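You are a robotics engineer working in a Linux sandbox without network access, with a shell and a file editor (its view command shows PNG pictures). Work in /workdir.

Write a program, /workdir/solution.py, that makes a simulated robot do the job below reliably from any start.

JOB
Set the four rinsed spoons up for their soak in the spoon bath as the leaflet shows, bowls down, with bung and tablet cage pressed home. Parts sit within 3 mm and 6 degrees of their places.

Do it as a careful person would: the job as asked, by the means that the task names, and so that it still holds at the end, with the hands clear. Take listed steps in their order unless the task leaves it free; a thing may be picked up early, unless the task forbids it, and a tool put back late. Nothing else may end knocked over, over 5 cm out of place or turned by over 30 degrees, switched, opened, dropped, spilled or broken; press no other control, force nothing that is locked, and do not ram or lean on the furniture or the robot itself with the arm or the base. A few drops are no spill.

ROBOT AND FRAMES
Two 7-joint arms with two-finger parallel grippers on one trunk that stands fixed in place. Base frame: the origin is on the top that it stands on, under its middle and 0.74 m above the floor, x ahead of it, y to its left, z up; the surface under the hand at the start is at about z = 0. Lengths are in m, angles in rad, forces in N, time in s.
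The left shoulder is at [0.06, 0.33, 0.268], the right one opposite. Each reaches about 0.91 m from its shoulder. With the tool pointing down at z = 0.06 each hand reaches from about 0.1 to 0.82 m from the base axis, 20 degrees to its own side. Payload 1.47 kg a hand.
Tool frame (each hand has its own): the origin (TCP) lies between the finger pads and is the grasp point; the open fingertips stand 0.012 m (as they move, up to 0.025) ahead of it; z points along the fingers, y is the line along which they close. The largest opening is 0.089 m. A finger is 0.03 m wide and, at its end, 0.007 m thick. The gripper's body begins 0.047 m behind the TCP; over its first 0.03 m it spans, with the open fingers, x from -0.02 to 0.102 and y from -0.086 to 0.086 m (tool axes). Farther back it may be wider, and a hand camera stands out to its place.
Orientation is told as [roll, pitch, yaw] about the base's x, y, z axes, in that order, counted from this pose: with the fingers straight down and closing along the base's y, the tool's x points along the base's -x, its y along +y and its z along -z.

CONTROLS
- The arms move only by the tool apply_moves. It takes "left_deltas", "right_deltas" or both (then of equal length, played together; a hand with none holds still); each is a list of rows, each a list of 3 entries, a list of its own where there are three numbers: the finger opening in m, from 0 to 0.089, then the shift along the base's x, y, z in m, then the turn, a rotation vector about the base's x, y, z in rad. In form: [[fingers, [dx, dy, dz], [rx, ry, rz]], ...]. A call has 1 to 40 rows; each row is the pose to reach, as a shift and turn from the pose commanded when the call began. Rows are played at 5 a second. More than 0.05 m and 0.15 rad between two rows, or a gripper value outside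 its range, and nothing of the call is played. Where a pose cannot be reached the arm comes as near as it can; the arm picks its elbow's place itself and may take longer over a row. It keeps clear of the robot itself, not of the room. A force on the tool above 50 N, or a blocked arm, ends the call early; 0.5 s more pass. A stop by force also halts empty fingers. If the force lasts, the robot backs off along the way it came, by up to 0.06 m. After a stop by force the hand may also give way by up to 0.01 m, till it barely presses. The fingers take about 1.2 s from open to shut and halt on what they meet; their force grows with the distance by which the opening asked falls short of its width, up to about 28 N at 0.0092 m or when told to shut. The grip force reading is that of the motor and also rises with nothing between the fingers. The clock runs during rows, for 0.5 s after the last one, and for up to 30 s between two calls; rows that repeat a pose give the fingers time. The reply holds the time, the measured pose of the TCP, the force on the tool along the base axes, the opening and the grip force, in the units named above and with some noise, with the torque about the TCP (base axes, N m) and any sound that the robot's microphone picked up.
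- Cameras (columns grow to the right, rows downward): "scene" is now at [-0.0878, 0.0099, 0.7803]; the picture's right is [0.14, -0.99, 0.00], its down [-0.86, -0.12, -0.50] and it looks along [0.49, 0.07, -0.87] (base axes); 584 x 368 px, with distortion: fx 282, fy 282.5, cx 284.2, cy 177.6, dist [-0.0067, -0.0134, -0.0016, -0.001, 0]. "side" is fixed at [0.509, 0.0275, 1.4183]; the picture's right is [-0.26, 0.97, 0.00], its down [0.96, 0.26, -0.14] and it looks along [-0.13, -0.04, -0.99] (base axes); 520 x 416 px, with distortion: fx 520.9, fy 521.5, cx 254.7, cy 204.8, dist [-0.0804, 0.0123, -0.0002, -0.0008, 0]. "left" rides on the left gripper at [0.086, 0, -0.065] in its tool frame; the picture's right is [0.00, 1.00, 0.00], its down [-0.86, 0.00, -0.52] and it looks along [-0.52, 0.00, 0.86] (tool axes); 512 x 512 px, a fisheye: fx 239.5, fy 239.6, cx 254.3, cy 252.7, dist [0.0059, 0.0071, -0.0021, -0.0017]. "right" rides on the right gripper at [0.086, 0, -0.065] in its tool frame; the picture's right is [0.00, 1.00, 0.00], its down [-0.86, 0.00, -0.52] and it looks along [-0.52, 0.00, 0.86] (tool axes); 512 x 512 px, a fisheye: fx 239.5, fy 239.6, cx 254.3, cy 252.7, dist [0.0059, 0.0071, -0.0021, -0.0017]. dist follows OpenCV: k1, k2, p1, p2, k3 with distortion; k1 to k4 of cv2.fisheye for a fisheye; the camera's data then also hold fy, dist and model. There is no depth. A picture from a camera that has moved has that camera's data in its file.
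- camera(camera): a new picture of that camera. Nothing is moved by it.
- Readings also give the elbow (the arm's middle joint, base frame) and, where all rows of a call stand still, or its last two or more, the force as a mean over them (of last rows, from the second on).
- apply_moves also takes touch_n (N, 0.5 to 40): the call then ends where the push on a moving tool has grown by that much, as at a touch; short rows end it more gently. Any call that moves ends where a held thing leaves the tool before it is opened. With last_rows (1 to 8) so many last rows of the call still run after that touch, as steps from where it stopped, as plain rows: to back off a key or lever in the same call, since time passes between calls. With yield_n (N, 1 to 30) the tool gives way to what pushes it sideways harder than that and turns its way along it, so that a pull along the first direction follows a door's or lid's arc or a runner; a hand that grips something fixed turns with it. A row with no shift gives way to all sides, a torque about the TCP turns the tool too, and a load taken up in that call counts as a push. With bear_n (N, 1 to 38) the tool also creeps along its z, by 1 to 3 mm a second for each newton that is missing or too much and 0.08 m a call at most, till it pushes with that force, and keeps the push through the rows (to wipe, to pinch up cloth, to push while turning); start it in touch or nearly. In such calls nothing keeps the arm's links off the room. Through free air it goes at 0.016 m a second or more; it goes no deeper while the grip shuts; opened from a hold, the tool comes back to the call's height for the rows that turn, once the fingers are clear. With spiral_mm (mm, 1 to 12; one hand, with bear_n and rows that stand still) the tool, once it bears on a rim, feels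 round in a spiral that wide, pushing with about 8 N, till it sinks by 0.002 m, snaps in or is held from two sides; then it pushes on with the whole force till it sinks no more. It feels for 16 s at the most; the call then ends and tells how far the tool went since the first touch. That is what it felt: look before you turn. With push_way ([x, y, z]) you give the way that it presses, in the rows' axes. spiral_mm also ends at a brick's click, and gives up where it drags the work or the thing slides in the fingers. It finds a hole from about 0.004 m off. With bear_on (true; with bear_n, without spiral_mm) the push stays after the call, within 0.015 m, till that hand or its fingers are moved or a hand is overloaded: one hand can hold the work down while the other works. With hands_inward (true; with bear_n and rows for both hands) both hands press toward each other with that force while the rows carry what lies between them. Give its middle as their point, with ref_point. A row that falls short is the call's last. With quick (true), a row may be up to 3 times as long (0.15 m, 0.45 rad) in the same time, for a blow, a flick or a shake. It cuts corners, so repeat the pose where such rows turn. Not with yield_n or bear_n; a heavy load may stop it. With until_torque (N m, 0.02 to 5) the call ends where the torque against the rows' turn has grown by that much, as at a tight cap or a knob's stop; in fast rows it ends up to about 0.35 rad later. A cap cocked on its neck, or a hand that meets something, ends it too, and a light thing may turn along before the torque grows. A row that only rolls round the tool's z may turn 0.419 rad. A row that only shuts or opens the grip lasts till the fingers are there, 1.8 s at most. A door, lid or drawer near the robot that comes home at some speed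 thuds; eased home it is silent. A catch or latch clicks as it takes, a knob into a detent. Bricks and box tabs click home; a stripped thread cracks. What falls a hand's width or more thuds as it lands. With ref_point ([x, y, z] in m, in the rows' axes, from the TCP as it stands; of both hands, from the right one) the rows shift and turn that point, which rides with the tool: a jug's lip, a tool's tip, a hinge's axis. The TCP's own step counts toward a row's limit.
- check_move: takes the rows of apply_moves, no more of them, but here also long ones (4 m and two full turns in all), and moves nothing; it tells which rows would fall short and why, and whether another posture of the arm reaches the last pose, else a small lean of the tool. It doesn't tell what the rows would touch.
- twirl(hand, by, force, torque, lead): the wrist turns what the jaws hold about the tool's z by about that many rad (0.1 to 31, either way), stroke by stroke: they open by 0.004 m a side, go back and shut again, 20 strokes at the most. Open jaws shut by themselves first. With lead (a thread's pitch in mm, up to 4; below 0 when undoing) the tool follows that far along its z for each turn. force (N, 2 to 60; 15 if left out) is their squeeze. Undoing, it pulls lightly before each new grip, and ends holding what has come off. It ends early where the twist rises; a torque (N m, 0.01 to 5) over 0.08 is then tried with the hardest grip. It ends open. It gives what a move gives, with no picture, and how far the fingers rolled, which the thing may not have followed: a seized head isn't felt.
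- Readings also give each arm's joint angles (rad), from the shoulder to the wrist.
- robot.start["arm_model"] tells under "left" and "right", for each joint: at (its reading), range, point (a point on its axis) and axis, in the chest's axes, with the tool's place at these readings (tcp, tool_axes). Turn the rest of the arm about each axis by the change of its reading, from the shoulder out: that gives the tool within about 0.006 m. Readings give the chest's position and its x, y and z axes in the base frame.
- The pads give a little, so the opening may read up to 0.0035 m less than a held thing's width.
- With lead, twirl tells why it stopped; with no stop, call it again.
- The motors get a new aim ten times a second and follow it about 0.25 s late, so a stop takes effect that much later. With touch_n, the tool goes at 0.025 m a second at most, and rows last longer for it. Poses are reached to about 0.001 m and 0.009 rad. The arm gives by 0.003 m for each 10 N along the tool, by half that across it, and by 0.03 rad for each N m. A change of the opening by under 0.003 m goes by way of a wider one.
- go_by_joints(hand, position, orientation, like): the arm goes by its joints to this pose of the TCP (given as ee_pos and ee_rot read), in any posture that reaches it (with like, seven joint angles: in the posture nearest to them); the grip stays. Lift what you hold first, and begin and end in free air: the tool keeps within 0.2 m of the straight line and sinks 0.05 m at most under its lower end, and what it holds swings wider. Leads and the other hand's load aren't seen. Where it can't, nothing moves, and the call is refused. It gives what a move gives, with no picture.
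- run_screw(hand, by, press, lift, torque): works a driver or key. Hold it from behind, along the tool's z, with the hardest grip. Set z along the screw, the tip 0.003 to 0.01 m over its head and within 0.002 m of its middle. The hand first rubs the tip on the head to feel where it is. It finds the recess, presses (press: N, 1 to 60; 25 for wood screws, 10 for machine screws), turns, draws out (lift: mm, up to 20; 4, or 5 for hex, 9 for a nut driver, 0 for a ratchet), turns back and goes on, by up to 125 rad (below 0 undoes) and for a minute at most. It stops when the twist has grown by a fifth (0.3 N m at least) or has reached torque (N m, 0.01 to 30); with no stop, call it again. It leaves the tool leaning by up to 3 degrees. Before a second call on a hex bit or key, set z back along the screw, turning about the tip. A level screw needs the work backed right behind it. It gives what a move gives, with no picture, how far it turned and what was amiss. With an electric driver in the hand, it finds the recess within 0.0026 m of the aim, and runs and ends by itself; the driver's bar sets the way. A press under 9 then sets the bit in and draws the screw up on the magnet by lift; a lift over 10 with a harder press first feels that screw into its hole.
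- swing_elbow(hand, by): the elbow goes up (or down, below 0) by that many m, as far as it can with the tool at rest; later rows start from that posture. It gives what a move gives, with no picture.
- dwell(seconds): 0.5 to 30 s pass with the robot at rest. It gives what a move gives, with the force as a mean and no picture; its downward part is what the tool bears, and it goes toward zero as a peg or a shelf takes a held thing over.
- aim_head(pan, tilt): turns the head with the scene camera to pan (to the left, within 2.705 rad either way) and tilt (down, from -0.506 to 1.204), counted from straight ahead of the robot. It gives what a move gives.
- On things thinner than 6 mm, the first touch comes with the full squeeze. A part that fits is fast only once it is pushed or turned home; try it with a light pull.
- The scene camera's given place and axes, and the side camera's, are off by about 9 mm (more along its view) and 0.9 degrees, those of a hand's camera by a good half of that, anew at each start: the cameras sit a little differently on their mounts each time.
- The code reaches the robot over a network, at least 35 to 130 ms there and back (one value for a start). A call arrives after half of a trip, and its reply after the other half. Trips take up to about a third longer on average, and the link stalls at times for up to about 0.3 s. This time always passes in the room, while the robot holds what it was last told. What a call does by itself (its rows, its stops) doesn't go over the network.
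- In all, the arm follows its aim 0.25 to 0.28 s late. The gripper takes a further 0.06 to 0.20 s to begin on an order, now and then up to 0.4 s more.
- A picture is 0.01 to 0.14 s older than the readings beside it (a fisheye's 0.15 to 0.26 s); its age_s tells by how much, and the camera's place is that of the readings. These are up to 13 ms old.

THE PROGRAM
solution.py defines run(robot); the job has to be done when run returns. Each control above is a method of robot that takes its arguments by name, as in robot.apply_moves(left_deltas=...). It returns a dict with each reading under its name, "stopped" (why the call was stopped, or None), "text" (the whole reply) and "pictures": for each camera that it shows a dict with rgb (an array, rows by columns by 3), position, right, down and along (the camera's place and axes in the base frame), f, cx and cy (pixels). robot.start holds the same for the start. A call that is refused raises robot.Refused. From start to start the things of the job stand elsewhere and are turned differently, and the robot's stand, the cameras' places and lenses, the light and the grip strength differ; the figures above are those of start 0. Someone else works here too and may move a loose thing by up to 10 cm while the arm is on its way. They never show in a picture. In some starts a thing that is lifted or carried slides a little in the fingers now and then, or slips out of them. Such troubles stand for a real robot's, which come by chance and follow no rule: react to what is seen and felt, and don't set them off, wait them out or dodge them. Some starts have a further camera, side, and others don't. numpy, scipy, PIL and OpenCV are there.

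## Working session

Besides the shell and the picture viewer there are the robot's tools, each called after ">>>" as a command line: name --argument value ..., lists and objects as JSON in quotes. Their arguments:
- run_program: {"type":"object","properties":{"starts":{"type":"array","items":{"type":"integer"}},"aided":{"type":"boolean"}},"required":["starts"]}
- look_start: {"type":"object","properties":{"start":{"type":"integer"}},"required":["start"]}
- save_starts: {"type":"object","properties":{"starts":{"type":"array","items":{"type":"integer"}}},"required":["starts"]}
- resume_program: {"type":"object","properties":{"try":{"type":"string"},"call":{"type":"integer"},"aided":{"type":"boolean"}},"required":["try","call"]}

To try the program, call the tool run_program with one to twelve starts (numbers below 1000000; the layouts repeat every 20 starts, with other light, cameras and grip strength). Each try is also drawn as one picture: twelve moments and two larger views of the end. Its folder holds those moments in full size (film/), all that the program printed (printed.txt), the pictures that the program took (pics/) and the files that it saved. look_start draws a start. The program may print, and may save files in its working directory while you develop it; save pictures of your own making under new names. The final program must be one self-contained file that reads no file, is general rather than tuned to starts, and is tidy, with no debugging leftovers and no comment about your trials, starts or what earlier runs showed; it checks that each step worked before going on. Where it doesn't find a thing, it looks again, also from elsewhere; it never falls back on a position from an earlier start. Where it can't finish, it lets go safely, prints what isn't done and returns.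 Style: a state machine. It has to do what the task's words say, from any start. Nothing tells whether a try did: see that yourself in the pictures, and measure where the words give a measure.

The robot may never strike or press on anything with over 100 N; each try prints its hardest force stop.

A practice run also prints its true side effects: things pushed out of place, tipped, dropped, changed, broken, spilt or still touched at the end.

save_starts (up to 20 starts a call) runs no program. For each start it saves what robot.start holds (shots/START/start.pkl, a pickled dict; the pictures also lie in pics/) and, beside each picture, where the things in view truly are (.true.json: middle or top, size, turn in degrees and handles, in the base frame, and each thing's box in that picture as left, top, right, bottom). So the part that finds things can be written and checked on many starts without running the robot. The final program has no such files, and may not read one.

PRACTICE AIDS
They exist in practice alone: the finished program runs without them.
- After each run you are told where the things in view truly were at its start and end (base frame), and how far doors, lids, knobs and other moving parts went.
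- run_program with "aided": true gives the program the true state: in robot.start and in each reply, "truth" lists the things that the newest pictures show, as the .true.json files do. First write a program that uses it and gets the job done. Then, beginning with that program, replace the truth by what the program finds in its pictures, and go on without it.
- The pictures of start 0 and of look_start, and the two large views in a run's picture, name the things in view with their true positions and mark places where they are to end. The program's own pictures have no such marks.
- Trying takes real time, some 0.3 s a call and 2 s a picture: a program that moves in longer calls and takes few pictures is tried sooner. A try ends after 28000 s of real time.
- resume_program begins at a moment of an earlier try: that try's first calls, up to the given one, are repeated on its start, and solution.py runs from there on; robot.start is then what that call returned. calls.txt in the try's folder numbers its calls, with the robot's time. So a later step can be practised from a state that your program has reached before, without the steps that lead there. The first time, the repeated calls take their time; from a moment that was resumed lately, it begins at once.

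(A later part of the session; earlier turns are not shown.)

```bash
cd /workdir; cat src/a_geometry.py src/e_parts.py
```

```text
"""Sets four spoons up in the spoon bath, with bung, tablet, cage, combs and weight bar."""
import copy
import heapq
import itertools
from dataclasses import dataclass, field, replace

import cv2
import numpy as np
from scipy.optimize import least_squares
from scipy.spatial import cKDTree
from scipy.spatial.transform import Rotation

# ---------------------------------------------------------------- geometry

MM = 0.001
X, Y, Z = np.eye(3)
TOOL_DOWN = np.diag([-1.0, 1.0, -1.0])


def unit(vectors):
    return vectors / (np.linalg.norm(vectors, axis=-1, keepdims=True) + 1e-12)


def wrap(angle):
    return (angle + np.pi) % (2 * np.pi) - np.pi


def turn(vector):
    return cv2.Rodrigues(np.asarray(vector, float))[0]


def turn_vector(matrix):
    return Rotation.from_matrix(matrix).as_rotvec()


def heading(yaw):
    return np.array([np.cos(yaw), np.sin(yaw), 0.0])


def bearing(vector):
    return np.arctan2(vector[1], vector[0])


class Pose:
    """A rigid placement: pose(points) maps points, a * b chains, ~a inverts."""

    def __init__(self, pos=(0, 0, 0), axes=np.eye(3)):
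        self.pos, self.axes = np.array(pos, float), np.array(axes, float)

    def __call__(self, points):
        return np.asarray(points) @ self.axes.T + self.pos

    def __mul__(self, other):
        return Pose(self(other.pos), self.axes @ other.axes)

    def __invert__(self):
        return Pose(-self.pos @ self.axes, self.axes.T)

    def __add__(self, shift):
        return Pose(self.pos + shift, self.axes)

    def back(self, distance):
        """Drawn back against its own z."""
        return self + -distance * self.axes[:, 2]

    def nudged(self, step):
        """Shifted by step[:3] and turned by step[3:], both in its own axes."""
        return self * Pose(step[:3], turn(step[3:]))

    def offset(self, other):
        """The step that nudges this pose onto the other."""
        return np.r_[(other.pos - self.pos) @ self.axes, turn_vector(self.axes.T @ other.axes)]


def tool_axes(yaw, pitch=0.0):
    return turn(yaw * Z) @ turn(pitch * Y) @ TOOL_DOWN


class Shape:
    """A solid made of lofts (stacks of rings, in mm), as triangles and samples of its convex edges."""

    def __init__(self, *lofts, spacing=2.5 * MM):
        triangles, edges = [], []
        for rings in lofts:
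            caps = rings[[0, -1]].mean(1, keepdims=True) + 0 * rings[:1]
            rings = np.concatenate([caps[:1], rings, caps[1:]]) * MM
            a, d = rings[:-1], rings[1:]
            b, c = np.roll(a, -1, 1), np.roll(d, -1, 1)
            normals = unit(np.cross(c - a, d - b))
            triangles += [np.stack(t, 2).reshape(-1, 3, 3) for t in ((a[1:], b[1:], c[1:]), (a[:-1], c[:-1], d[:-1]))]
            edges.append(np.stack([a[1:], b[1:], normals[1:], normals[:-1]], 2).reshape(-1, 4, 3))
            edges.append(np.stack([a, d, np.roll(normals, 1, 1), normals], 2).reshape(-1, 4, 3))
        self.triangles = np.concatenate(triangles)
        start, end, left, right = np.concatenate(edges).transpose(1, 0, 2)
        convex = np.sum(np.cross(left, right) * unit(end - start), 1) > 0.02
        counts = np.ceil(np.linalg.norm(end - start, axis=1) / spacing - 0.3).astype(int) * convex
        index = np.repeat(np.arange(len(counts)), counts)
        along = np.concatenate([(np.arange(n) + 0.5) / n for n in counts if n])[:, None]
        self.points = start[index] + along * (end - start)[index]
        self.tangents = unit(end - start)[index]
        self.faces = np.stack([left[index], right[index]])
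        self.sharp = np.sum(left * right, 1)[index] < 0.8
        random = np.random.default_rng(0)
        area = np.linalg.norm(np.cross(*(self.triangles[:, 1:] - self.triangles[:, :1]).transpose(1, 0, 2)), axis=1)
        chosen = self.triangles[random.choice(len(area), 400, p=area / area.sum())]
        self.skin = np.einsum("nk,nkd->nd", random.dirichlet([2, 2, 2], 400), chosen)
        self.cloud, self.middle = np.r_[self.points, self.skin], (self.points.min(0) + self.points.max(0)) / 2
        self.tree = cKDTree(self.cloud)

    def across(self, direction):
        """The same solid with only those edges that run roughly in this direction."""
        shape, keep = copy.copy(self), np.abs(self.tangents @ direction) > 0.8
        shape.points, shape.tangents, shape.faces, shape.sharp = self.points[keep], self.tangents[keep], self.faces[:, keep], self.sharp[keep]
        return shape

    def hides(self, eye, points):
        """Which points lie behind the solid as seen from the eye, all in its own frame."""
        corners = self.triangles - eye
        normal = np.cross(corners[:, 1] - corners[:, 0], corners[:, 2] - corners[:, 0])
        depth = np.sum(normal * corners[:, 0], 1)
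        corners, normal, depth = corners[depth < 0], normal[depth < 0], depth[depth < 0]
        rays = points - eye - 1.5 * MM * unit(points - eye)
        hit = rays @ normal.T < depth
        for i in range(3):
            hit &= rays @ np.cross(corners[:, i - 1], corners[:, i]).T < 0
        return hit.any(1)

    def outline(self, eye):
        """Indices of the edge samples that show from the eye."""
        facing = np.sum(self.faces * (eye - self.points), 2) > 0
        index = np.flatnonzero((facing[0] != facing[1]) | (facing[0] & self.sharp))
        return index[~self.hides(eye, self.points[index])]


def lathe(profile, centre=(0, 0), sides=28):
    """Loft round an upright axis from (radius, height) pairs."""
    circle = [heading(a) for a in np.arange(sides) * 2 * np.pi / sides]
    return np.array([[r * c + [*centre, z] for c in circle] for r, z in profile])


def beam(sections):
    """Loft along x from (x, width, bottom, top) sections."""
    return np.array([[[x, -w / 2, low], [x, w / 2, low], [x, w / 2, high], [x, -w / 2, high]]
                     for x, w, low, high in sections], float)


def tray(profile, half, corner):
    """Loft round a rounded rectangle from (outset, height) pairs."""
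    angles = np.radians([q + a for q in (0, 90, 180, 270) for a in (0, 30, 60, 90)])
    centres = np.repeat([[1, 1, 0], [-1, 1, 0], [-1, -1, 0], [1, -1, 0]], 4, 0) * [half[0] - corner, half[1] - corner, 0]
    return np.array([[c + (corner + out) * heading(a) + z * Z for c, a in zip(centres, angles)] for out, z in profile])


def comb(gap):
    flank = [(-gap / 2 - 4.8, 34), (-gap / 2, 25), (-gap / 2 + 0.01, 20)]
    notch = flank + [(-x, z) for x, z in flank[::-1]]
    top = [(-101, 34)] + [(middle + x, z) for middle in (-70.5, -23.5, 23.5, 70.5) for x, z in notch] + [(101, 34)]
    return Shape(beam([(x, 4.8, 0, z) for x, z in top]))


BUNG = Shape(lathe([(10.5, 0), (10.5, 4.5), (13.6, 4.51), (13.6, 6), (7.6, 6.01), (7.6, 16.7)]))
TABLET = Shape(lathe([(11.0, 0.2), (11.0, 12.6)]))
CAGE = Shape(lathe([(16, 15), (16, 0.3), (18.3, 0.3), (18.3, 17)], sides=36))
BAR = Shape(beam([(x, 7.3, 0, z) for x, z in ((-101, 9.3), (-19.4, 9.3), (-19.39, 37.7), (19.39, 37.7), (19.4, 9.3), (101, 9.3))]))
SPOON = Shape(beam([(x, w, 1.7, 3.8) for x, w in ((-94.7, 20.8), (-50, 18.4), (-43, 9.7), (44, 8.9), (58, 22.6))]),
              lathe([(20.2, 1)] + [(20.2 * np.cos(a), 2.8 + 20 * np.sin(a)) for a in np.arange(0, 1.5, 0.28)], (74.9, 0)))
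DRAIN, RING = (50.4, 9.05), (-48.1, -16.05)
MARKS = lathe([(10.85, 10.6), (10.85, 10.7)], DRAIN), lathe([(14.8, 6.1), (14.8, 6.2)], RING)
WALLS = tray([(2.5, 0), (2.5, 49), (7.2, 49.01), (7.2, 52), (0, 52), (0, 6)], (102.5, 104.5), 3)
FLOOR_MARKS, BATH, MARKED_BATH = Shape(*MARKS), Shape(WALLS, spacing=5 * MM), Shape(WALLS, *MARKS, spacing=3.5 * MM)
GUIDES = np.array([[x, y + side, 45] for x in (-98, -94, 94, 98) for y in (33, -17, -67) for side in (-6, 0, 6)]) * MM
SPOON_RAILS = np.array([[x, y, 1] for x in (-68, -64, -60, 33, 37, 41) for y in range(-27, 28, 3)]) * MM
COMB_RAILS = np.array([[x, y, 10 * (abs(x) > 56)] for x in np.linspace(-72, 72, 31) for y in range(-20, 21, 4)]) * MM
FLOOR, HALF_LENGTH, HALF_BATH = 6 * MM, 101 * MM, 102.5 * MM


# ---------------------------------------------------------------- the parts

WHITE, BLACK = [(0.1, -0.04, -0.08), (1, 0.04, 0.08)], [(-3, -0.05, -0.05), (-0.7, 0.05, 0.06)]
GREEN, BLUE = [(-0.8, -0.8, -0.2), (0.1, -0.4, 0.05)], [(-1.5, -0.1, 0.2), (-0.2, 0.05, 0.9)]
BROWN, RED = [(-3, 0, -0.1), (-0.7, 0.15, 0.03)], [(-1, 0.6, -0.7), (0, 1.3, -0.3)]
STEEL = [(-0.6, -0.04, -0.05), (1, 0.04, 0.06)]
# How far a fit may move a part that stands level, and one that lies anyhow.
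LEVEL, LOOSE = [4 * MM, 4 * MM, 0.7 * MM, 0.003, 0.003, 0.03], [4 * MM, 4 * MM, 4 * MM, 0.1, 0.06, 0.06]


@dataclass(eq=False)
class Part:
    """One thing to set into the bath. Sizes are in mm, in its own frame: x along it, z up from its foot."""
    name: str
    shape: Shape
    colour: list
    seat: tuple  # x, y, z and yaw in the bath's frame
    rests: tuple  # heights at which it stands level: on the table, and in its rack or the bath
    holds: list  # x, fingertip height and width of each place to grip it when upright
    typical: float  # what a good sighting scores
    pinches: tuple = (0,)  # x of each place to grip it when it has fallen over
    snaps: bool = False
    pose: Pose = None
    origin: Pose = None
    level: bool = True
    gripped: bool = False
    seated: bool = False
    tries: int = 0
    misses: int = 0
    failed: list = field(default_factory=list)  # grasps that did not come off
    doubts: list = field(default_factory=list)  # poses at which it proved not to lie

    @property
    def round(self):
        return self.shape in (BUNG, TABLET, CAGE)

    @property
    def spans_bath(self):
        return not self.round and self.shape is not SPOON

    @property
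    def hover(self):
        """A height of its foot at which it is still clear of its seat."""
        return 0.03 if self.round else 0.058

    def seats(self, bath):
        """All its poses in the bath that look like the leaflet."""
        count = 1 if self.shape is SPOON else 16 if self.shape in (BUNG, TABLET) else 2
        return [bath * Pose(np.array(self.seat[:3]) * MM, turn((self.seat[3] + n * 2 * np.pi / count) * Z)) for n in range(count)]

    def nearest_seat(self, bath):
        return min(self.seats(bath), key=lambda seat: np.linalg.norm(seat.offset(self.pose)[3:]))

    def trust(self, pose):
        """Falls with each time that it was not found to lie like this."""
        return 0.8 ** sum(np.linalg.norm(pose(self.shape.middle) - doubt(self.shape.middle)) < 12 * MM
                          and pose.axes[:, 2] @ doubt.axes[:, 2] > 0.9 for doubt in self.doubts)

    def settled(self, pose, level=False):
        """The pose kept out of the table and made exactly level if it nearly is, and whether it is."""
        height = min(self.rests, key=lambda rest: abs(rest * MM - pose.pos[2])) * MM
        if level or abs(pose.pos[2] - height) < 3 * MM and pose.axes[2, 2] > 0.99 and (self.round or abs(pose.axes[2, 0]) < 0.03):
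            return Pose([*pose.pos[:2], height], turn(bearing(pose.axes[:, 0]) * Z)), True
        return pose + max(0, -pose(self.shape.points)[:, 2].min()) * Z, False

    def lies(self):
        """The ways it may lie, in groups: attitudes, yaws, whether it is level then, and how likely that is."""
        yaws = np.radians(np.arange(0, 360, 20 if self.round else 2.5))
        yield [Pose(height * MM * Z) for height in self.rests], yaws[:1 if self.round else 72 if self.spans_bath else 144], True, 1.0
        if not self.origin:
            return
        if self.round:
            rolls = {BUNG: (35, 75, 119, 150, 180), TABLET: (30, 60, 90), CAGE: (30, 60, 90, 135, 180)}[self.shape]
            ends = [(height, height) for height in (0, 6, 14, 24, 36)]
        else:
            rolls = (0, 50, 90, 130, 180) if self.spans_bath else (0, 60, -60, 180)
            ends = list(itertools.product((0, 13, 26, 39, 52), repeat=2))
        for roll in rolls:
            poses = [Pose(axes=turn((a - b) / 190 * Y) @ turn(np.radians(roll) * X)) for a, b in ends]
            rolled = self.shape.points @ turn(np.radians(roll) * X)[2]
            yield [pose + ((a + b) / 2 * MM - rolled.min()) * Z for pose, (a, b) in zip(poses, ends)], yaws, False, 0.9 if roll in (0, 90, 119, 180) else 0.75


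def list_parts():
    """The parts in the leaflet's order."""
    combs = [("blue comb", 12.4, BLUE, 33, 0.15), ("white comb", 22.7, WHITE, -67, 0.13)]
    spoons = [("white spoon", WHITE, -70.5), ("first brown spoon", BROWN, -23.5), ("second brown spoon", BROWN, 23.5), ("red spoon", RED, 70.5)]
    return [Part("bung", BUNG, BLACK, (*DRAIN, 7, 0), (0, 6), [(x, 9, 15.7) for x in (0, -7, 7)] + [(0, 10.5, 15.7)], 0.28, snaps=True),
            Part("tablet", TABLET, WHITE, (*RING, 6, 0), (0, 6), [(x, 5, 22.6) for x in (0, -7, 7)], 0.38),
            Part("tablet cage", CAGE, GREEN, (*RING, 6, 0), (0, 6), [(x, 4, 36.5) for x in (0, -7, 7)] + [(0, 10.5, 36.5)], 0.5, snaps=True),
            *(Part(name, comb(gap), colour, (0, y, 6, 0), (0, 4), [(x, 12, 4.7) for x in (0, -20, 20, -40, 40, -55, 55)], typical, (0, -47, 47, -90, 90, -101, 101))
              for name, gap, colour, y, typical in combs),
            *(Part(name, SPOON, colour, (x, -1.4, 25, np.pi / 2), (0, 23), [(12.5, -0.4, 9.1)], 0.26, (12, -10, -28, 30, -65, 75))
              for name, colour, x in spoons),
            Part("weight bar", BAR, STEEL, (0, -17, 31, 0), (0, 4), [(0, 14, 8.1), (-47, 2, 8.1), (47, 2, 8.1)], 0.17, (0, -38, 38, -55, 55, -80, 80))]


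def turned_to_slots(pose, views):
    """The cage's pose turned to match its slots, and how clearly they show."""
    grid = np.array([[[x, y, 17] for x in np.arange(-3, 4) * 3.25] for y in range(-6, 7, 3)]) * MM
    poses = [pose.nudged([0, 0, 0, 0, 0, yaw]) for yaw in np.radians(np.arange(0, 180, 1.5))]
    points = np.array([p(grid) for p in poses]).reshape(-1, 7, 3)
    stripes = np.array([1, -2, 2, -2, 2, -2, 1]) / 6
    contrasts = [(tone(view.colours(view.pixels(points)))[..., 0] @ stripes).reshape(len(poses), -1).mean(1)
                 for view in views if view.shows(pose(grid[2])).all()] or [np.zeros(len(poses))]
    best = np.argmax(np.sum(contrasts, 0))
    return poses[best], np.mean(contrasts, 0)[best]


def refine(part, pose, views, spread, screens=(), reaches=(7, 4, 2.5, 1.5)):
    """Fits the part to the nearest views; returns its pose and a score that also counts the cage's slots."""
    views = sorted(views, key=lambda view: np.linalg.norm(view.camera.pos - pose.pos))[:6]
    pose, score = fit(part.shape, pose, views, spread, reaches, screens)
    if part.shape is CAGE and pose.axes[2, 2] > 0.97:
        pose, clarity = turned_to_slots(pose, views)
        score *= np.clip(clarity / 0.08, 0.2, 1)
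    return pose, score


@dataclass
class Sighting:
    pose: Pose
    level: bool
    promise: float  # what colour and likelihood make of the fit's score
    quality: float = 0.0  # near 1 for a true one


def held_pose(part, held, views):
    """Where the part sits in the tool's frame, now that it may have slid in the fingers."""
    views, ends = [view.mapped(~view.tool) for view in views], part.shape.across(held.axes[1])
    guesses = [(0, 0, 1.0)] + [(x, 0, 0.8) for x in range(-14, 15, 2) if x] + [(0, z, 0.65 if part.spans_bath else 0.8) for z in range(2, 11, 2)]
    if not part.round:
        guesses += [(x, z, 0.6) for x in range(-10, 11, 2) for z in (4, 7) if x]
    found = []
    for x, z, chance in guesses:
        pose, score = fit(ends, held + [x * MM, 0, z * MM], views, [7e-4, 7e-4 if part.round else 2e-4, 4e-4, 1e-3, 7e-3, 1e-3], (3, 2, 2))
        found.append((score * chance, pose))
    _, pose = max(found, key=lambda guess: guess[0])
    return pose if part.round else fit(part.shape, pose, views, [1e-5, 7e-4, 1e-5, 1e-3, 1e-4, 5e-3], (3, 2))[0]
```

```bash
cd /workdir; cat src/h_job.py
```

```text
# ---------------------------------------------------------------- the job

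# Eye, twist and pitch of the left hand's camera; the right hand mirrors them.
STATIONS = [([0.38, 0.40, 0.37], -1.6, 0.45), ([0.28, 0.24, 0.35], 0.0, 0.4), ([0.44, 0.22, 0.36], 1.6, 0.45), ([0.30, 0.02, 0.34], -0.9, 0.3)]
# Twist, distance, height and pitch of the views round the bath.
BATH_VIEWS = [(-2.14, 0.07, 0.20, 0.0), (-0.74, 0.0, 0.24, 0.45), (0.76, 0.07, 0.19, 0.0), (2.06, 0.02, 0.22, 0.3)]
SEARCH_PLACES = [np.array([x, y, 0]) for x in (0.25, 0.5) for y in (-0.38, -0.13, 0.13, 0.38)]
HOVER, MOST_TRIES = 0.085, 30
# Offsets in mm across the fingers, tried in turn when a round part catches on the way down.
SEARCH = (0, 0, 1.2, -1.2, 2.4, -2.4)


class GiveUp(Exception):
    pass


class Job:
    """The state machine: each state is a method that returns the next one."""

    def __init__(self, robot):
        self.arms = [Arm(robot, side) for side in ("left", "right")]
        self.table = Table(self.arms)
        self.part = self.grasp = self.taking = self.held = self.seat = None
        self.views, self.surveys, self.unsure = [], 0, False

    @property
    def arm(self):
        return self.grasp.arm

    def run(self):
        state = self.survey
        while state:
            try:
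                state = state()
            except (GiveUp, self.arms[0].robot.Refused) as trouble:
                print(f"Stopped: {trouble}.")
                state = self.stop if state not in (self.stop, self.finish) else None

    # ---- moving about

    def other(self, arm):
        return self.arms[arm is self.arms[0]]

    def use(self, arm):
        """Takes the other arm out of the way."""
        self.other(arm).park()
        return arm

    def holding(self):
        return self.held is not None and abs(self.arm.width - self.grasp.width) < min(4 * MM, self.grasp.width / 2)

    def travel(self, arm, goal):
        """Takes the tool to the goal, over whatever is in the way; returns whether it got there."""
        load = self.held(some(self.part.shape.points, 80)) if self.held else np.zeros((1, 3))
        for stops in first(routes(arm, goal, self.table.obstacles(self.part), load), 6):
            if arm.can_follow(stops):
                return all(arm.at(stop) or arm.move(stop, 0.025 if self.held else 0.04) for stop in stops)
        arm.rise()
        return any(arm.swing(backed(goal, height)) and arm.can_follow([goal]) for height in (HIGH, 0.2)) and arm.move(goal)

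    def look_from(self, options):
        """Views from the best of the (cost, (arm, poses)) options that can be reached."""
        obstacles = self.table.obstacles(self.part)
        options = cheapest(options, lambda option: crowding(min(clearance(pose, WIDE, obstacles) for pose in option[1]) - 15 * MM),
                           lambda option: option[0].posture(option[1][0])[0] / 4, limit=8)
        for _, (arm, poses) in first(options, 8):
            arm.grip = WIDE
            if self.use(arm).can_reach(poses[0]) and self.travel(arm, poses[0]):
                return [arm.look() for pose in poses if arm.at(pose) or arm.move(pose, rest=1)]
        return []

    def look_down(self, place, side_on=False):
        """Three views from over the place, a few centimetres apart."""
        options = []
        for arm, twist, height, inward in itertools.product(self.arms, (0, -1.3, 1.3), (0.24, 0.33), (0, 0.07, 0.14)):
            eye = (place + inward * unit(MIDDLE - place)) * [1, 1, 0] + height * Z
            eye += 0.03 * heading(arm.facing(eye) + twist * arm.outward)
            poses = [arm.viewpoint(eye, twist, 0.45) + 0.035 * heading(angle) for angle in (np.pi, -1.05, 1.05)]
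            options.append((4 * (height + inward) + np.linalg.norm(eye - arm.shoulder) + 0.5 * (side_on != bool(twist)), (arm, poses)))
        return self.look_from(options)

    def look_round(self, place):
        """Slanting views of the place from three sides."""
        views, facing = [], min(self.arms, key=lambda arm: np.linalg.norm(arm.tool.pos - place)).facing(place)
        for side in (-2.0, 0, 2.0):
            options = []
            for arm, swerve, height, away in itertools.product(self.arms, (0, -0.35, 0.35, -0.7, 0.7), (0.17, 0.21, 0.27), (0.17, 0.12, 0.07)):
                axes = tool_axes(facing + side + swerve)
                eye = place * [1, 1, 0] + away * axes[:, 0] + height * Z
                cost = abs(swerve) + 8 * (height - away) + 2 * np.linalg.norm(arm.tool.pos - place)
                options.append((cost, (arm, [Pose(eye - axes @ CAMERA_PLACE, axes)])))
            views += self.look_from(options)
        return views

    def plan(self):
        """The cheapest grasp on the part for which the robot itself leaves room."""
        part = self.part

        def hindrance(grasp):
            arm, tool = self.use(grasp.arm), part.pose * grasp.hold
            if not (arm.can_reach(tool) and arm.can_reach(tool.back(STANDBY))):
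                return np.inf
            seats = list(first(self.table.seats(part, grasp), 4 * grasp.upright))
            return DETOUR * (bool(seats) and not any(arm.can_reach(seat * grasp.hold) for _, seat in seats))

        best = (np.inf, None)
        for cost, grasp in first(self.table.grasps(part, self.arms), 150):
            if cost >= best[0]:
                break
            best = min(best, (cost + hindrance(grasp), grasp), key=lambda option: option[0])
        if best[1] is None:
            raise GiveUp(f"no way to take hold of the {part.name}")
        return best[1]

    def take_hold(self, grasp):
        """Brings the fingers round the part and shuts them; returns its pose in the tool's frame if they have it."""
        arm, tool = grasp.arm, self.part.pose * grasp.hold
        arm.move(tool.back(0.045))
        arm.move(tool, 0.004, touch_n=4)
        if not (arm.reply["stopped"] or arm.at(tool, MM)) and arm.at(tool, 4 * MM):
            arm.move(arm.aim + (tool.pos - arm.tool.pos), touch_n=4)
        if not arm.at(tool, 6 * MM, 0.06) or (~tool)(arm.tool.pos)[2] < -3.5 * MM:
            return None
        if arm.reply["stopped"]:
            arm.move(arm.aim.back(1.2 * MM))
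        arm.fingers(0.0)
        arm.play([arm.aim])
        fits = abs(arm.width - grasp.width) < min(4 * MM, grasp.width / 2)
        if not fits and (grasp.upright or arm.width < 1.2 * MM):
            arm.fingers(grasp.opening)
            return None
        grasp.width, grasp.sure = arm.width, fits or self.part.round
        held = ~grasp.hold + (~arm.tool)(tool.pos) * [1, 0, 1]
        return held if self.part.round else squared(held, grasp.width)

    def lift(self):
        """Raises the held part clear of the bath's rim."""
        aim = self.arm.aim
        rise = max(0, HOVER - (aim * self.held)(self.part.shape.points)[:, 2].min())
        self.arm.move(aim + rise * Z if self.table.in_bath(aim) else backed(aim, aim.pos[2] + rise), 0.015)

    def set_down(self):
        """Stands the held part on the open table, as upright as the hold allows; returns whether it did."""
        arm = self.arm
        self.lift()
        for _, tool in first(self.table.free_places(self.part, self.grasp, self.held), 8):
            if self.holding() and arm.can_reach(tool) and self.travel(arm, tool + HOVER * Z) and self.holding():
                if arm.move(tool + 0.02 * Z, 0.008, touch_n=4):
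                    arm.move(tool + -2 * MM * Z, 0.0015, touch_n=3)
                self.let_go(self.grasp.width + 2 * RELEASE_GAP)
                return True
        return False

    def let_go(self, opening):
        """Eases off, opens the fingers that far and draws them out."""
        arm = self.arm
        self.part.pose, self.held, arm.grip = arm.tool * self.held, None, opening
        arm.play([arm.aim + 0.3 * MM * max(0, arm.force[2]) * Z] * 4)
        arm.move(arm.aim + (0.14 - arm.aim.pos[2]) * Z if self.table.in_bath(arm.aim) else backed(arm.aim, 0.14), 0.015)

    def over_seat(self, height):
        """The tool's pose with the held part over its seat and the part's foot at that height."""
        seat = self.table.bath * self.seat
        return seat * ~self.held + (height - seat.pos[2]) * Z

    # ---- the states

    def survey(self):
        """Both hands look over the table: camera mounts, bath, parts and clutter."""
        self.surveys += 1
        if self.surveys > 3:
            raise GiveUp("the bath was not found")
        table, overview, clouds = self.table, [], []
        for arm in self.arms:
            self.use(arm)
            arm.mount, arm.bias, triples = np.zeros(6), np.zeros(3), []
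            for eye, twist, pitch in STATIONS:
                station = arm.viewpoint(np.array(eye) * [1, arm.outward, 1], twist + 0.3 * (self.surveys - 1), pitch)
                if arm.swing(station):
                    triples.append([arm.look()])
                    for shift in (0.04 * X, -0.04 * arm.outward * Y):
                        arm.move(station + shift)
                        triples[-1].append(arm.look())
            views = [triple[0] for triple in triples]
            guess, _ = max((find_bath([view], (0.1, -0.25), (0.55, 0.25), rough=True) for view in views),
                           key=lambda found: found[1], default=(None, 0))
            if guess is None:
                return self.survey
            for twist, distance, height, pitch in BATH_VIEWS:
                eye = guess.pos * [1, 1, 0] - distance * heading(arm.facing(guess.pos) + twist * arm.outward) + height * Z
                if arm.swing(arm.viewpoint(eye, twist, pitch)):
                    views.append(arm.look())
            arm.park()
            bath, score = calibrate(views, guess)
            if score < 0.5:
                return self.survey
            arm.bias = bath.pos[2] * Z
            arm.take(arm.reply)
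            table.bath = bath + -arm.bias
            triples = [[view.mapped(Pose(-arm.bias)) for view in triple] for triple in triples]
            overview += [triple[0] for triple in triples]
            clouds += [relief([ahead, start, aside]) for start, ahead, aside in triples]
        chart, table.overview = Chart(overview, *TABLE), overview
        for part in sorted(table.parts, key=lambda part: -part.typical):
            found = table.sightings(part, chart, overview)
            if found and found[0].quality > 0.55:
                table.note(part, found[0])
        table.note_clutter(clouds)
        return self.choose

    def choose(self):
        """Takes up whatever lies loose in the bath, or else the first part that is not yet in its place."""
        if self.unsure:
            return self.inspect
        waiting = self.table.waiting()
        if not waiting:
            return self.finish
        self.part = [waiting[0], *(part for part in waiting if part.pose and self.table.in_bath(part.pose))][-1]
        self.part.tries += 1
        if self.part.tries > MOST_TRIES:
            raise GiveUp(f"the {self.part.name} would not go into its place")
        return self.reach if self.part.pose else self.find

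    def find(self):
        """Looks for the part again: round where it was last, then all over the table."""
        part, table, best = self.part, self.table, Sighting(None, True, 0)
        last = (part.pose or table.bath).pos
        for number, place in enumerate([last, last, *sorted(SEARCH_PLACES, key=lambda place: np.linalg.norm(place - last))]):
            views = self.look_down(place, side_on=number == 1)
            found = table.sightings(part, Chart(views, place - 0.2, place + 0.2), views) if views else []
            if found and found[0].quality > 0.35:
                views += self.look_round(found[0].pose(part.shape.middle))
                better = table.judged(part, found[:10], views)[0]
                if better.quality > best.quality:
                    best, self.views = better, views
            if best.quality > 0.55:
                break
        if best.quality < 0.3:
            raise GiveUp(f"the {part.name} was not found")
        table.note(part, best)
        return self.choose

    def reach(self):
        """Brings the open fingers over the part and measures it from two distances."""
        part, table = self.part, self.table
        self.grasp, planned = self.plan(), part.pose
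        arm, views = self.use(self.arm), [] if part.level else list(self.views)
        arm.grip = self.grasp.opening
        part.failed.append((arm, planned * self.grasp.hold))
        if not self.travel(arm, (planned * self.grasp.hold).back(STANDBY)):
            return self.choose
        for back in (STANDBY, 0.05):
            if back < STANDBY and not arm.move((part.pose * self.grasp.hold).back(back), 0.005, touch_n=5):
                return self.withdraw
            views.append(arm.look())
            pose, score = refine(part, part.pose, views, LEVEL if part.level else LOOSE, table.screens(part))
            if score < 0.22 * part.trust(part.pose):
                return self.withdraw
            self.grasp, part.pose = followed(self.grasp, part, pose, table.floor(pose)), pose
        return self.grip

    def grip(self):
        """Takes the part between the fingers."""
        part = self.part
        self.held = self.take_hold(self.grasp)
        if not self.held:
            return self.withdraw
        # Only flat on the table is it plain which way up a fallen spoon lies.
        doubtful = part.shape is SPOON and part.gripped and self.grasp.upright and not (part.level and part.pose.pos[2] < 5 * MM)
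        part.failed, part.doubts, part.gripped = part.failed[:-1], [], True
        if doubtful or not self.grasp.sure or part is not self.table.waiting()[0]:
            return self.put_back
        return self.carry if self.grasp.upright else self.offer

    def withdraw(self):
        """Draws the empty fingers back from a part that does not lie as it seemed."""
        self.part.doubts.append(self.part.pose)
        self.unsure |= self.table.in_bath(self.part.pose)
        self.arm.move(backed(self.arm.aim, 0.14), 0.015)
        return self.find

    def offer(self):
        """Holds a fallen part out so that the other hand can take it the right way up."""
        part, table, giver, taker = self.part, self.table, self.arm, self.other(self.arm)
        giving, obstacles = replace(self.grasp, hold=~self.held), table.obstacles(part)
        options = [(cost, replace(grasp, arm=taker)) for cost, grasp in first(takings(part, giving), 12)]
        self.lift()
        if not (options and self.holding() and giver.rise() and giver.straighten() and taker.straighten()):
            taker.park()
            return self.put_back
        for _, self.taking in first(cheapest(options, lambda grasp: table.seating_cost(part, grasp)), 3):
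            taker.grip = self.taking.opening
            for _, pose in first(meetings(part, giving, self.taking, obstacles), 12):
                taken = pose * self.taking.hold
                way = [taken.back(STANDBY) + ASIDE * taker.outward * Y, taken.back(STANDBY), taken]
                if self.holding() and taker.can_follow(way) and giver.follow([pose * giving.hold], 0.025):
                    if self.holding() and taker.can_follow(way) and taker.follow(way[:2]):
                        return self.take_over
                    taker.straighten()
                    giver.straighten()
        taker.park()
        return self.put_back

    def take_over(self):
        """The other hand measures the offered part and takes it; the empty hand makes way."""
        part, giving, taker = self.part, self.grasp, self.taking.arm
        closing = np.abs(self.held.axes[1])
        views = [self.arm.look()]
        part.pose = self.arm.tool * self.held
        for back in (STANDBY, 0.05):
            taker.move((part.pose * self.taking.hold).back(back), 0.005, touch_n=5)
            views.append(taker.look())
            pose, score = refine(part, part.pose, views, np.r_[(4 - 3 * closing) * MM, 0.015 + 0.06 * closing], reaches=(12, 7, 4, 2.5, 1.5))
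            part.pose = pose if score > 0.2 else part.pose
        held, empty = self.take_hold(self.taking) if self.holding() else None, self.taking
        if held:
            self.grasp, self.held, empty = self.taking, held, giving
        empty.arm.fingers(empty.opening)
        empty.arm.move(empty.arm.aim.back(0.08), 0.01)
        empty.arm.park(ASIDE)
        if self.holding():
            self.arm.straighten()
        return self.carry if held and self.holding() and part.shape is not CAGE else self.put_back

    def carry(self):
        """Lifts the part and brings it over its seat."""
        arm, hold = self.arm, ~self.held
        self.part.tries += 1
        self.lift()
        for _, seat in first(self.table.seats(self.part, replace(self.grasp, hold=hold)), 4):
            self.seat = ~self.table.bath * seat
            if self.holding() and arm.can_reach(seat * hold) and self.travel(arm, self.over_seat(HOVER)):
                return self.align if self.part.tries < MOST_TRIES else self.put_back
        return self.put_back

    def align(self):
        """Measures the bath, and the part in the fingers, from two heights."""
        arm, part, views = self.arm, self.part, []
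        for height in (HOVER, part.hover + 8 * MM):
            if not arm.at(self.over_seat(height)):
                arm.move(self.over_seat(height), 0.015, rest=1)
            views.append(arm.look())
            if not self.holding():
                return self.dropped
            if not self.table.track_bath(views[-1:], self.table.screens(part) + [(part.shape, arm.tool * self.held)]):
                return self.put_back
            if not arm.at(self.over_seat(height), 0.02, 0.3):
                return self.carry
        self.held = held_pose(part, self.held, views)
        return self.feel if part.spans_bath else self.insert

    def feel(self):
        """Dips one end of a comb or the bar under the rim, feels for the wall with it, and levels the part from there."""
        arm, seat = self.arm, self.table.bath * self.seat
        end = (1 if (~self.held).pos[0] > 0 else -1) * (-1) ** self.part.misses

        def dipped(gap, height=0.044, tilt=0.1):
            corner = Pose([end * (HALF_BATH - gap), 0, height - seat.pos[2]], turn(end * tilt * Y))
            return seat * corner * Pose(-end * HALF_LENGTH * X) * ~self.held

        if not (arm.move(dipped(8 * MM, 0.062), rest=1) and arm.move(dipped(8 * MM), 0.003, touch_n=3)):
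            return self.missed
        arm.move(dipped(-4 * MM), 0.001, touch_n=2)
        self.held = self.held * Pose((dipped(0.8 * MM).pos - arm.tool.pos) @ seat.axes * X)
        arm.move(dipped(1.5 * MM))
        return self.insert if arm.move(dipped(MM, 0.04, 0), 0.0012, touch_n=5) else self.missed

    def insert(self):
        """Lowers the part into its seat, and presses it home if it is one that snaps in."""
        arm, part = self.arm, self.part
        aside = heading(tool_yaw(arm.aim.axes)) * SEARCH[part.misses % len(SEARCH)] * MM * part.round
        goal, heard = self.table.bath * self.seat * ~self.held + aside, ""
        if not part.spans_bath:
            arm.move(self.over_seat(part.hover) + aside, rest=1)
        for _ in range(5):
            before = arm.tool.pos[2]
            arm.move(goal + 3 * MM * Z, 0.003, touch_n=4)
            heard += str(arm.reply.get("heard"))
            rubs = before - arm.tool.pos[2] > 1.5 * MM and part.hover - 9 * MM > (arm.tool * self.held).pos[2]
            if not (arm.reply["stopped"] and rubs and self.holding()):
                break
        if arm.at(goal, 9 * MM) and "snap" not in heard:
            arm.move(goal + -7 * MM * Z, 0.0012, touch_n=14 if part.snaps else 3)
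            heard += str(arm.reply.get("heard"))
        home = "snap" in heard if part.snaps else arm.tool.pos[2] - goal.pos[2] < (2.5 if part.round else 8) * MM
        return self.release if home and self.holding() else self.missed

    def missed(self):
        """The part caught on something: tries again, and after a few tries grips it anew."""
        self.part.misses += 1
        return self.carry if self.holding() and self.part.misses % len(SEARCH) else self.put_back

    def release(self):
        """Lets go of the seated part and checks it by sight."""
        part, table, arm = self.part, self.table, self.arm
        self.let_go(self.grasp.width + RELEASE_GAP)
        arm.grip = 0.06
        arm.move(arm.aim + 0.02 * Z)
        views = [arm.look()]
        table.track_bath(views, table.screens(None))
        table.check(part, views)
        self.unsure = part.seated and len(table.waiting()) < 2
        return self.choose

    def inspect(self):
        """Looks whether the parts that lie loose in their seats are still there."""
        table, self.unsure = self.table, False
        tablet, cage, bar = (next(part for part in table.parts if part.shape is shape) for shape in (TABLET, CAGE, BAR))
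        loose = [part for part in table.parts if part.seated and (part.shape in (SPOON, BAR) or part is tablet and not cage.seated)]
        views = self.look_down(table.bath.pos) if loose else []
        if views and table.track_bath(views, table.screens(None)):
            for part in loose:
                table.check(part, views)
            bar.seated &= not table.waiting()
        return self.choose

    def put_back(self):
        """Sets the held part down, to grip it anew."""
        if not (self.holding() and self.set_down()):
            if self.holding():
                raise GiveUp(f"no room to set the {self.part.name} down")
            return self.dropped
        if self.part.misses and self.grasp.upright:
            self.part.doubts.append(self.part.pose)
        return self.find

    def dropped(self):
        """The part has left the fingers: notes where, and looks for it."""
        self.part.pose, self.held, self.unsure = self.arm.tool * self.held, None, True
        return self.find

    def stop(self):
        """Lets go safely of whatever is still held."""
        if self.holding() and not self.set_down() and self.holding():
            self.arm.move(self.arm.aim + -self.arm.aim.pos[2] * Z, 0.004, touch_n=3)
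            self.let_go(self.grasp.opening)
        return self.finish

    def finish(self):
        """Takes both hands clear and tells how things stand."""
        waiting = ", ".join(part.name for part in self.table.waiting())
        print(f"Not in place: {waiting}." if waiting else "Done: all parts are in the bath.")
        for arm in self.arms:
            arm.park()


def run(robot):
    Job(robot).run()
```

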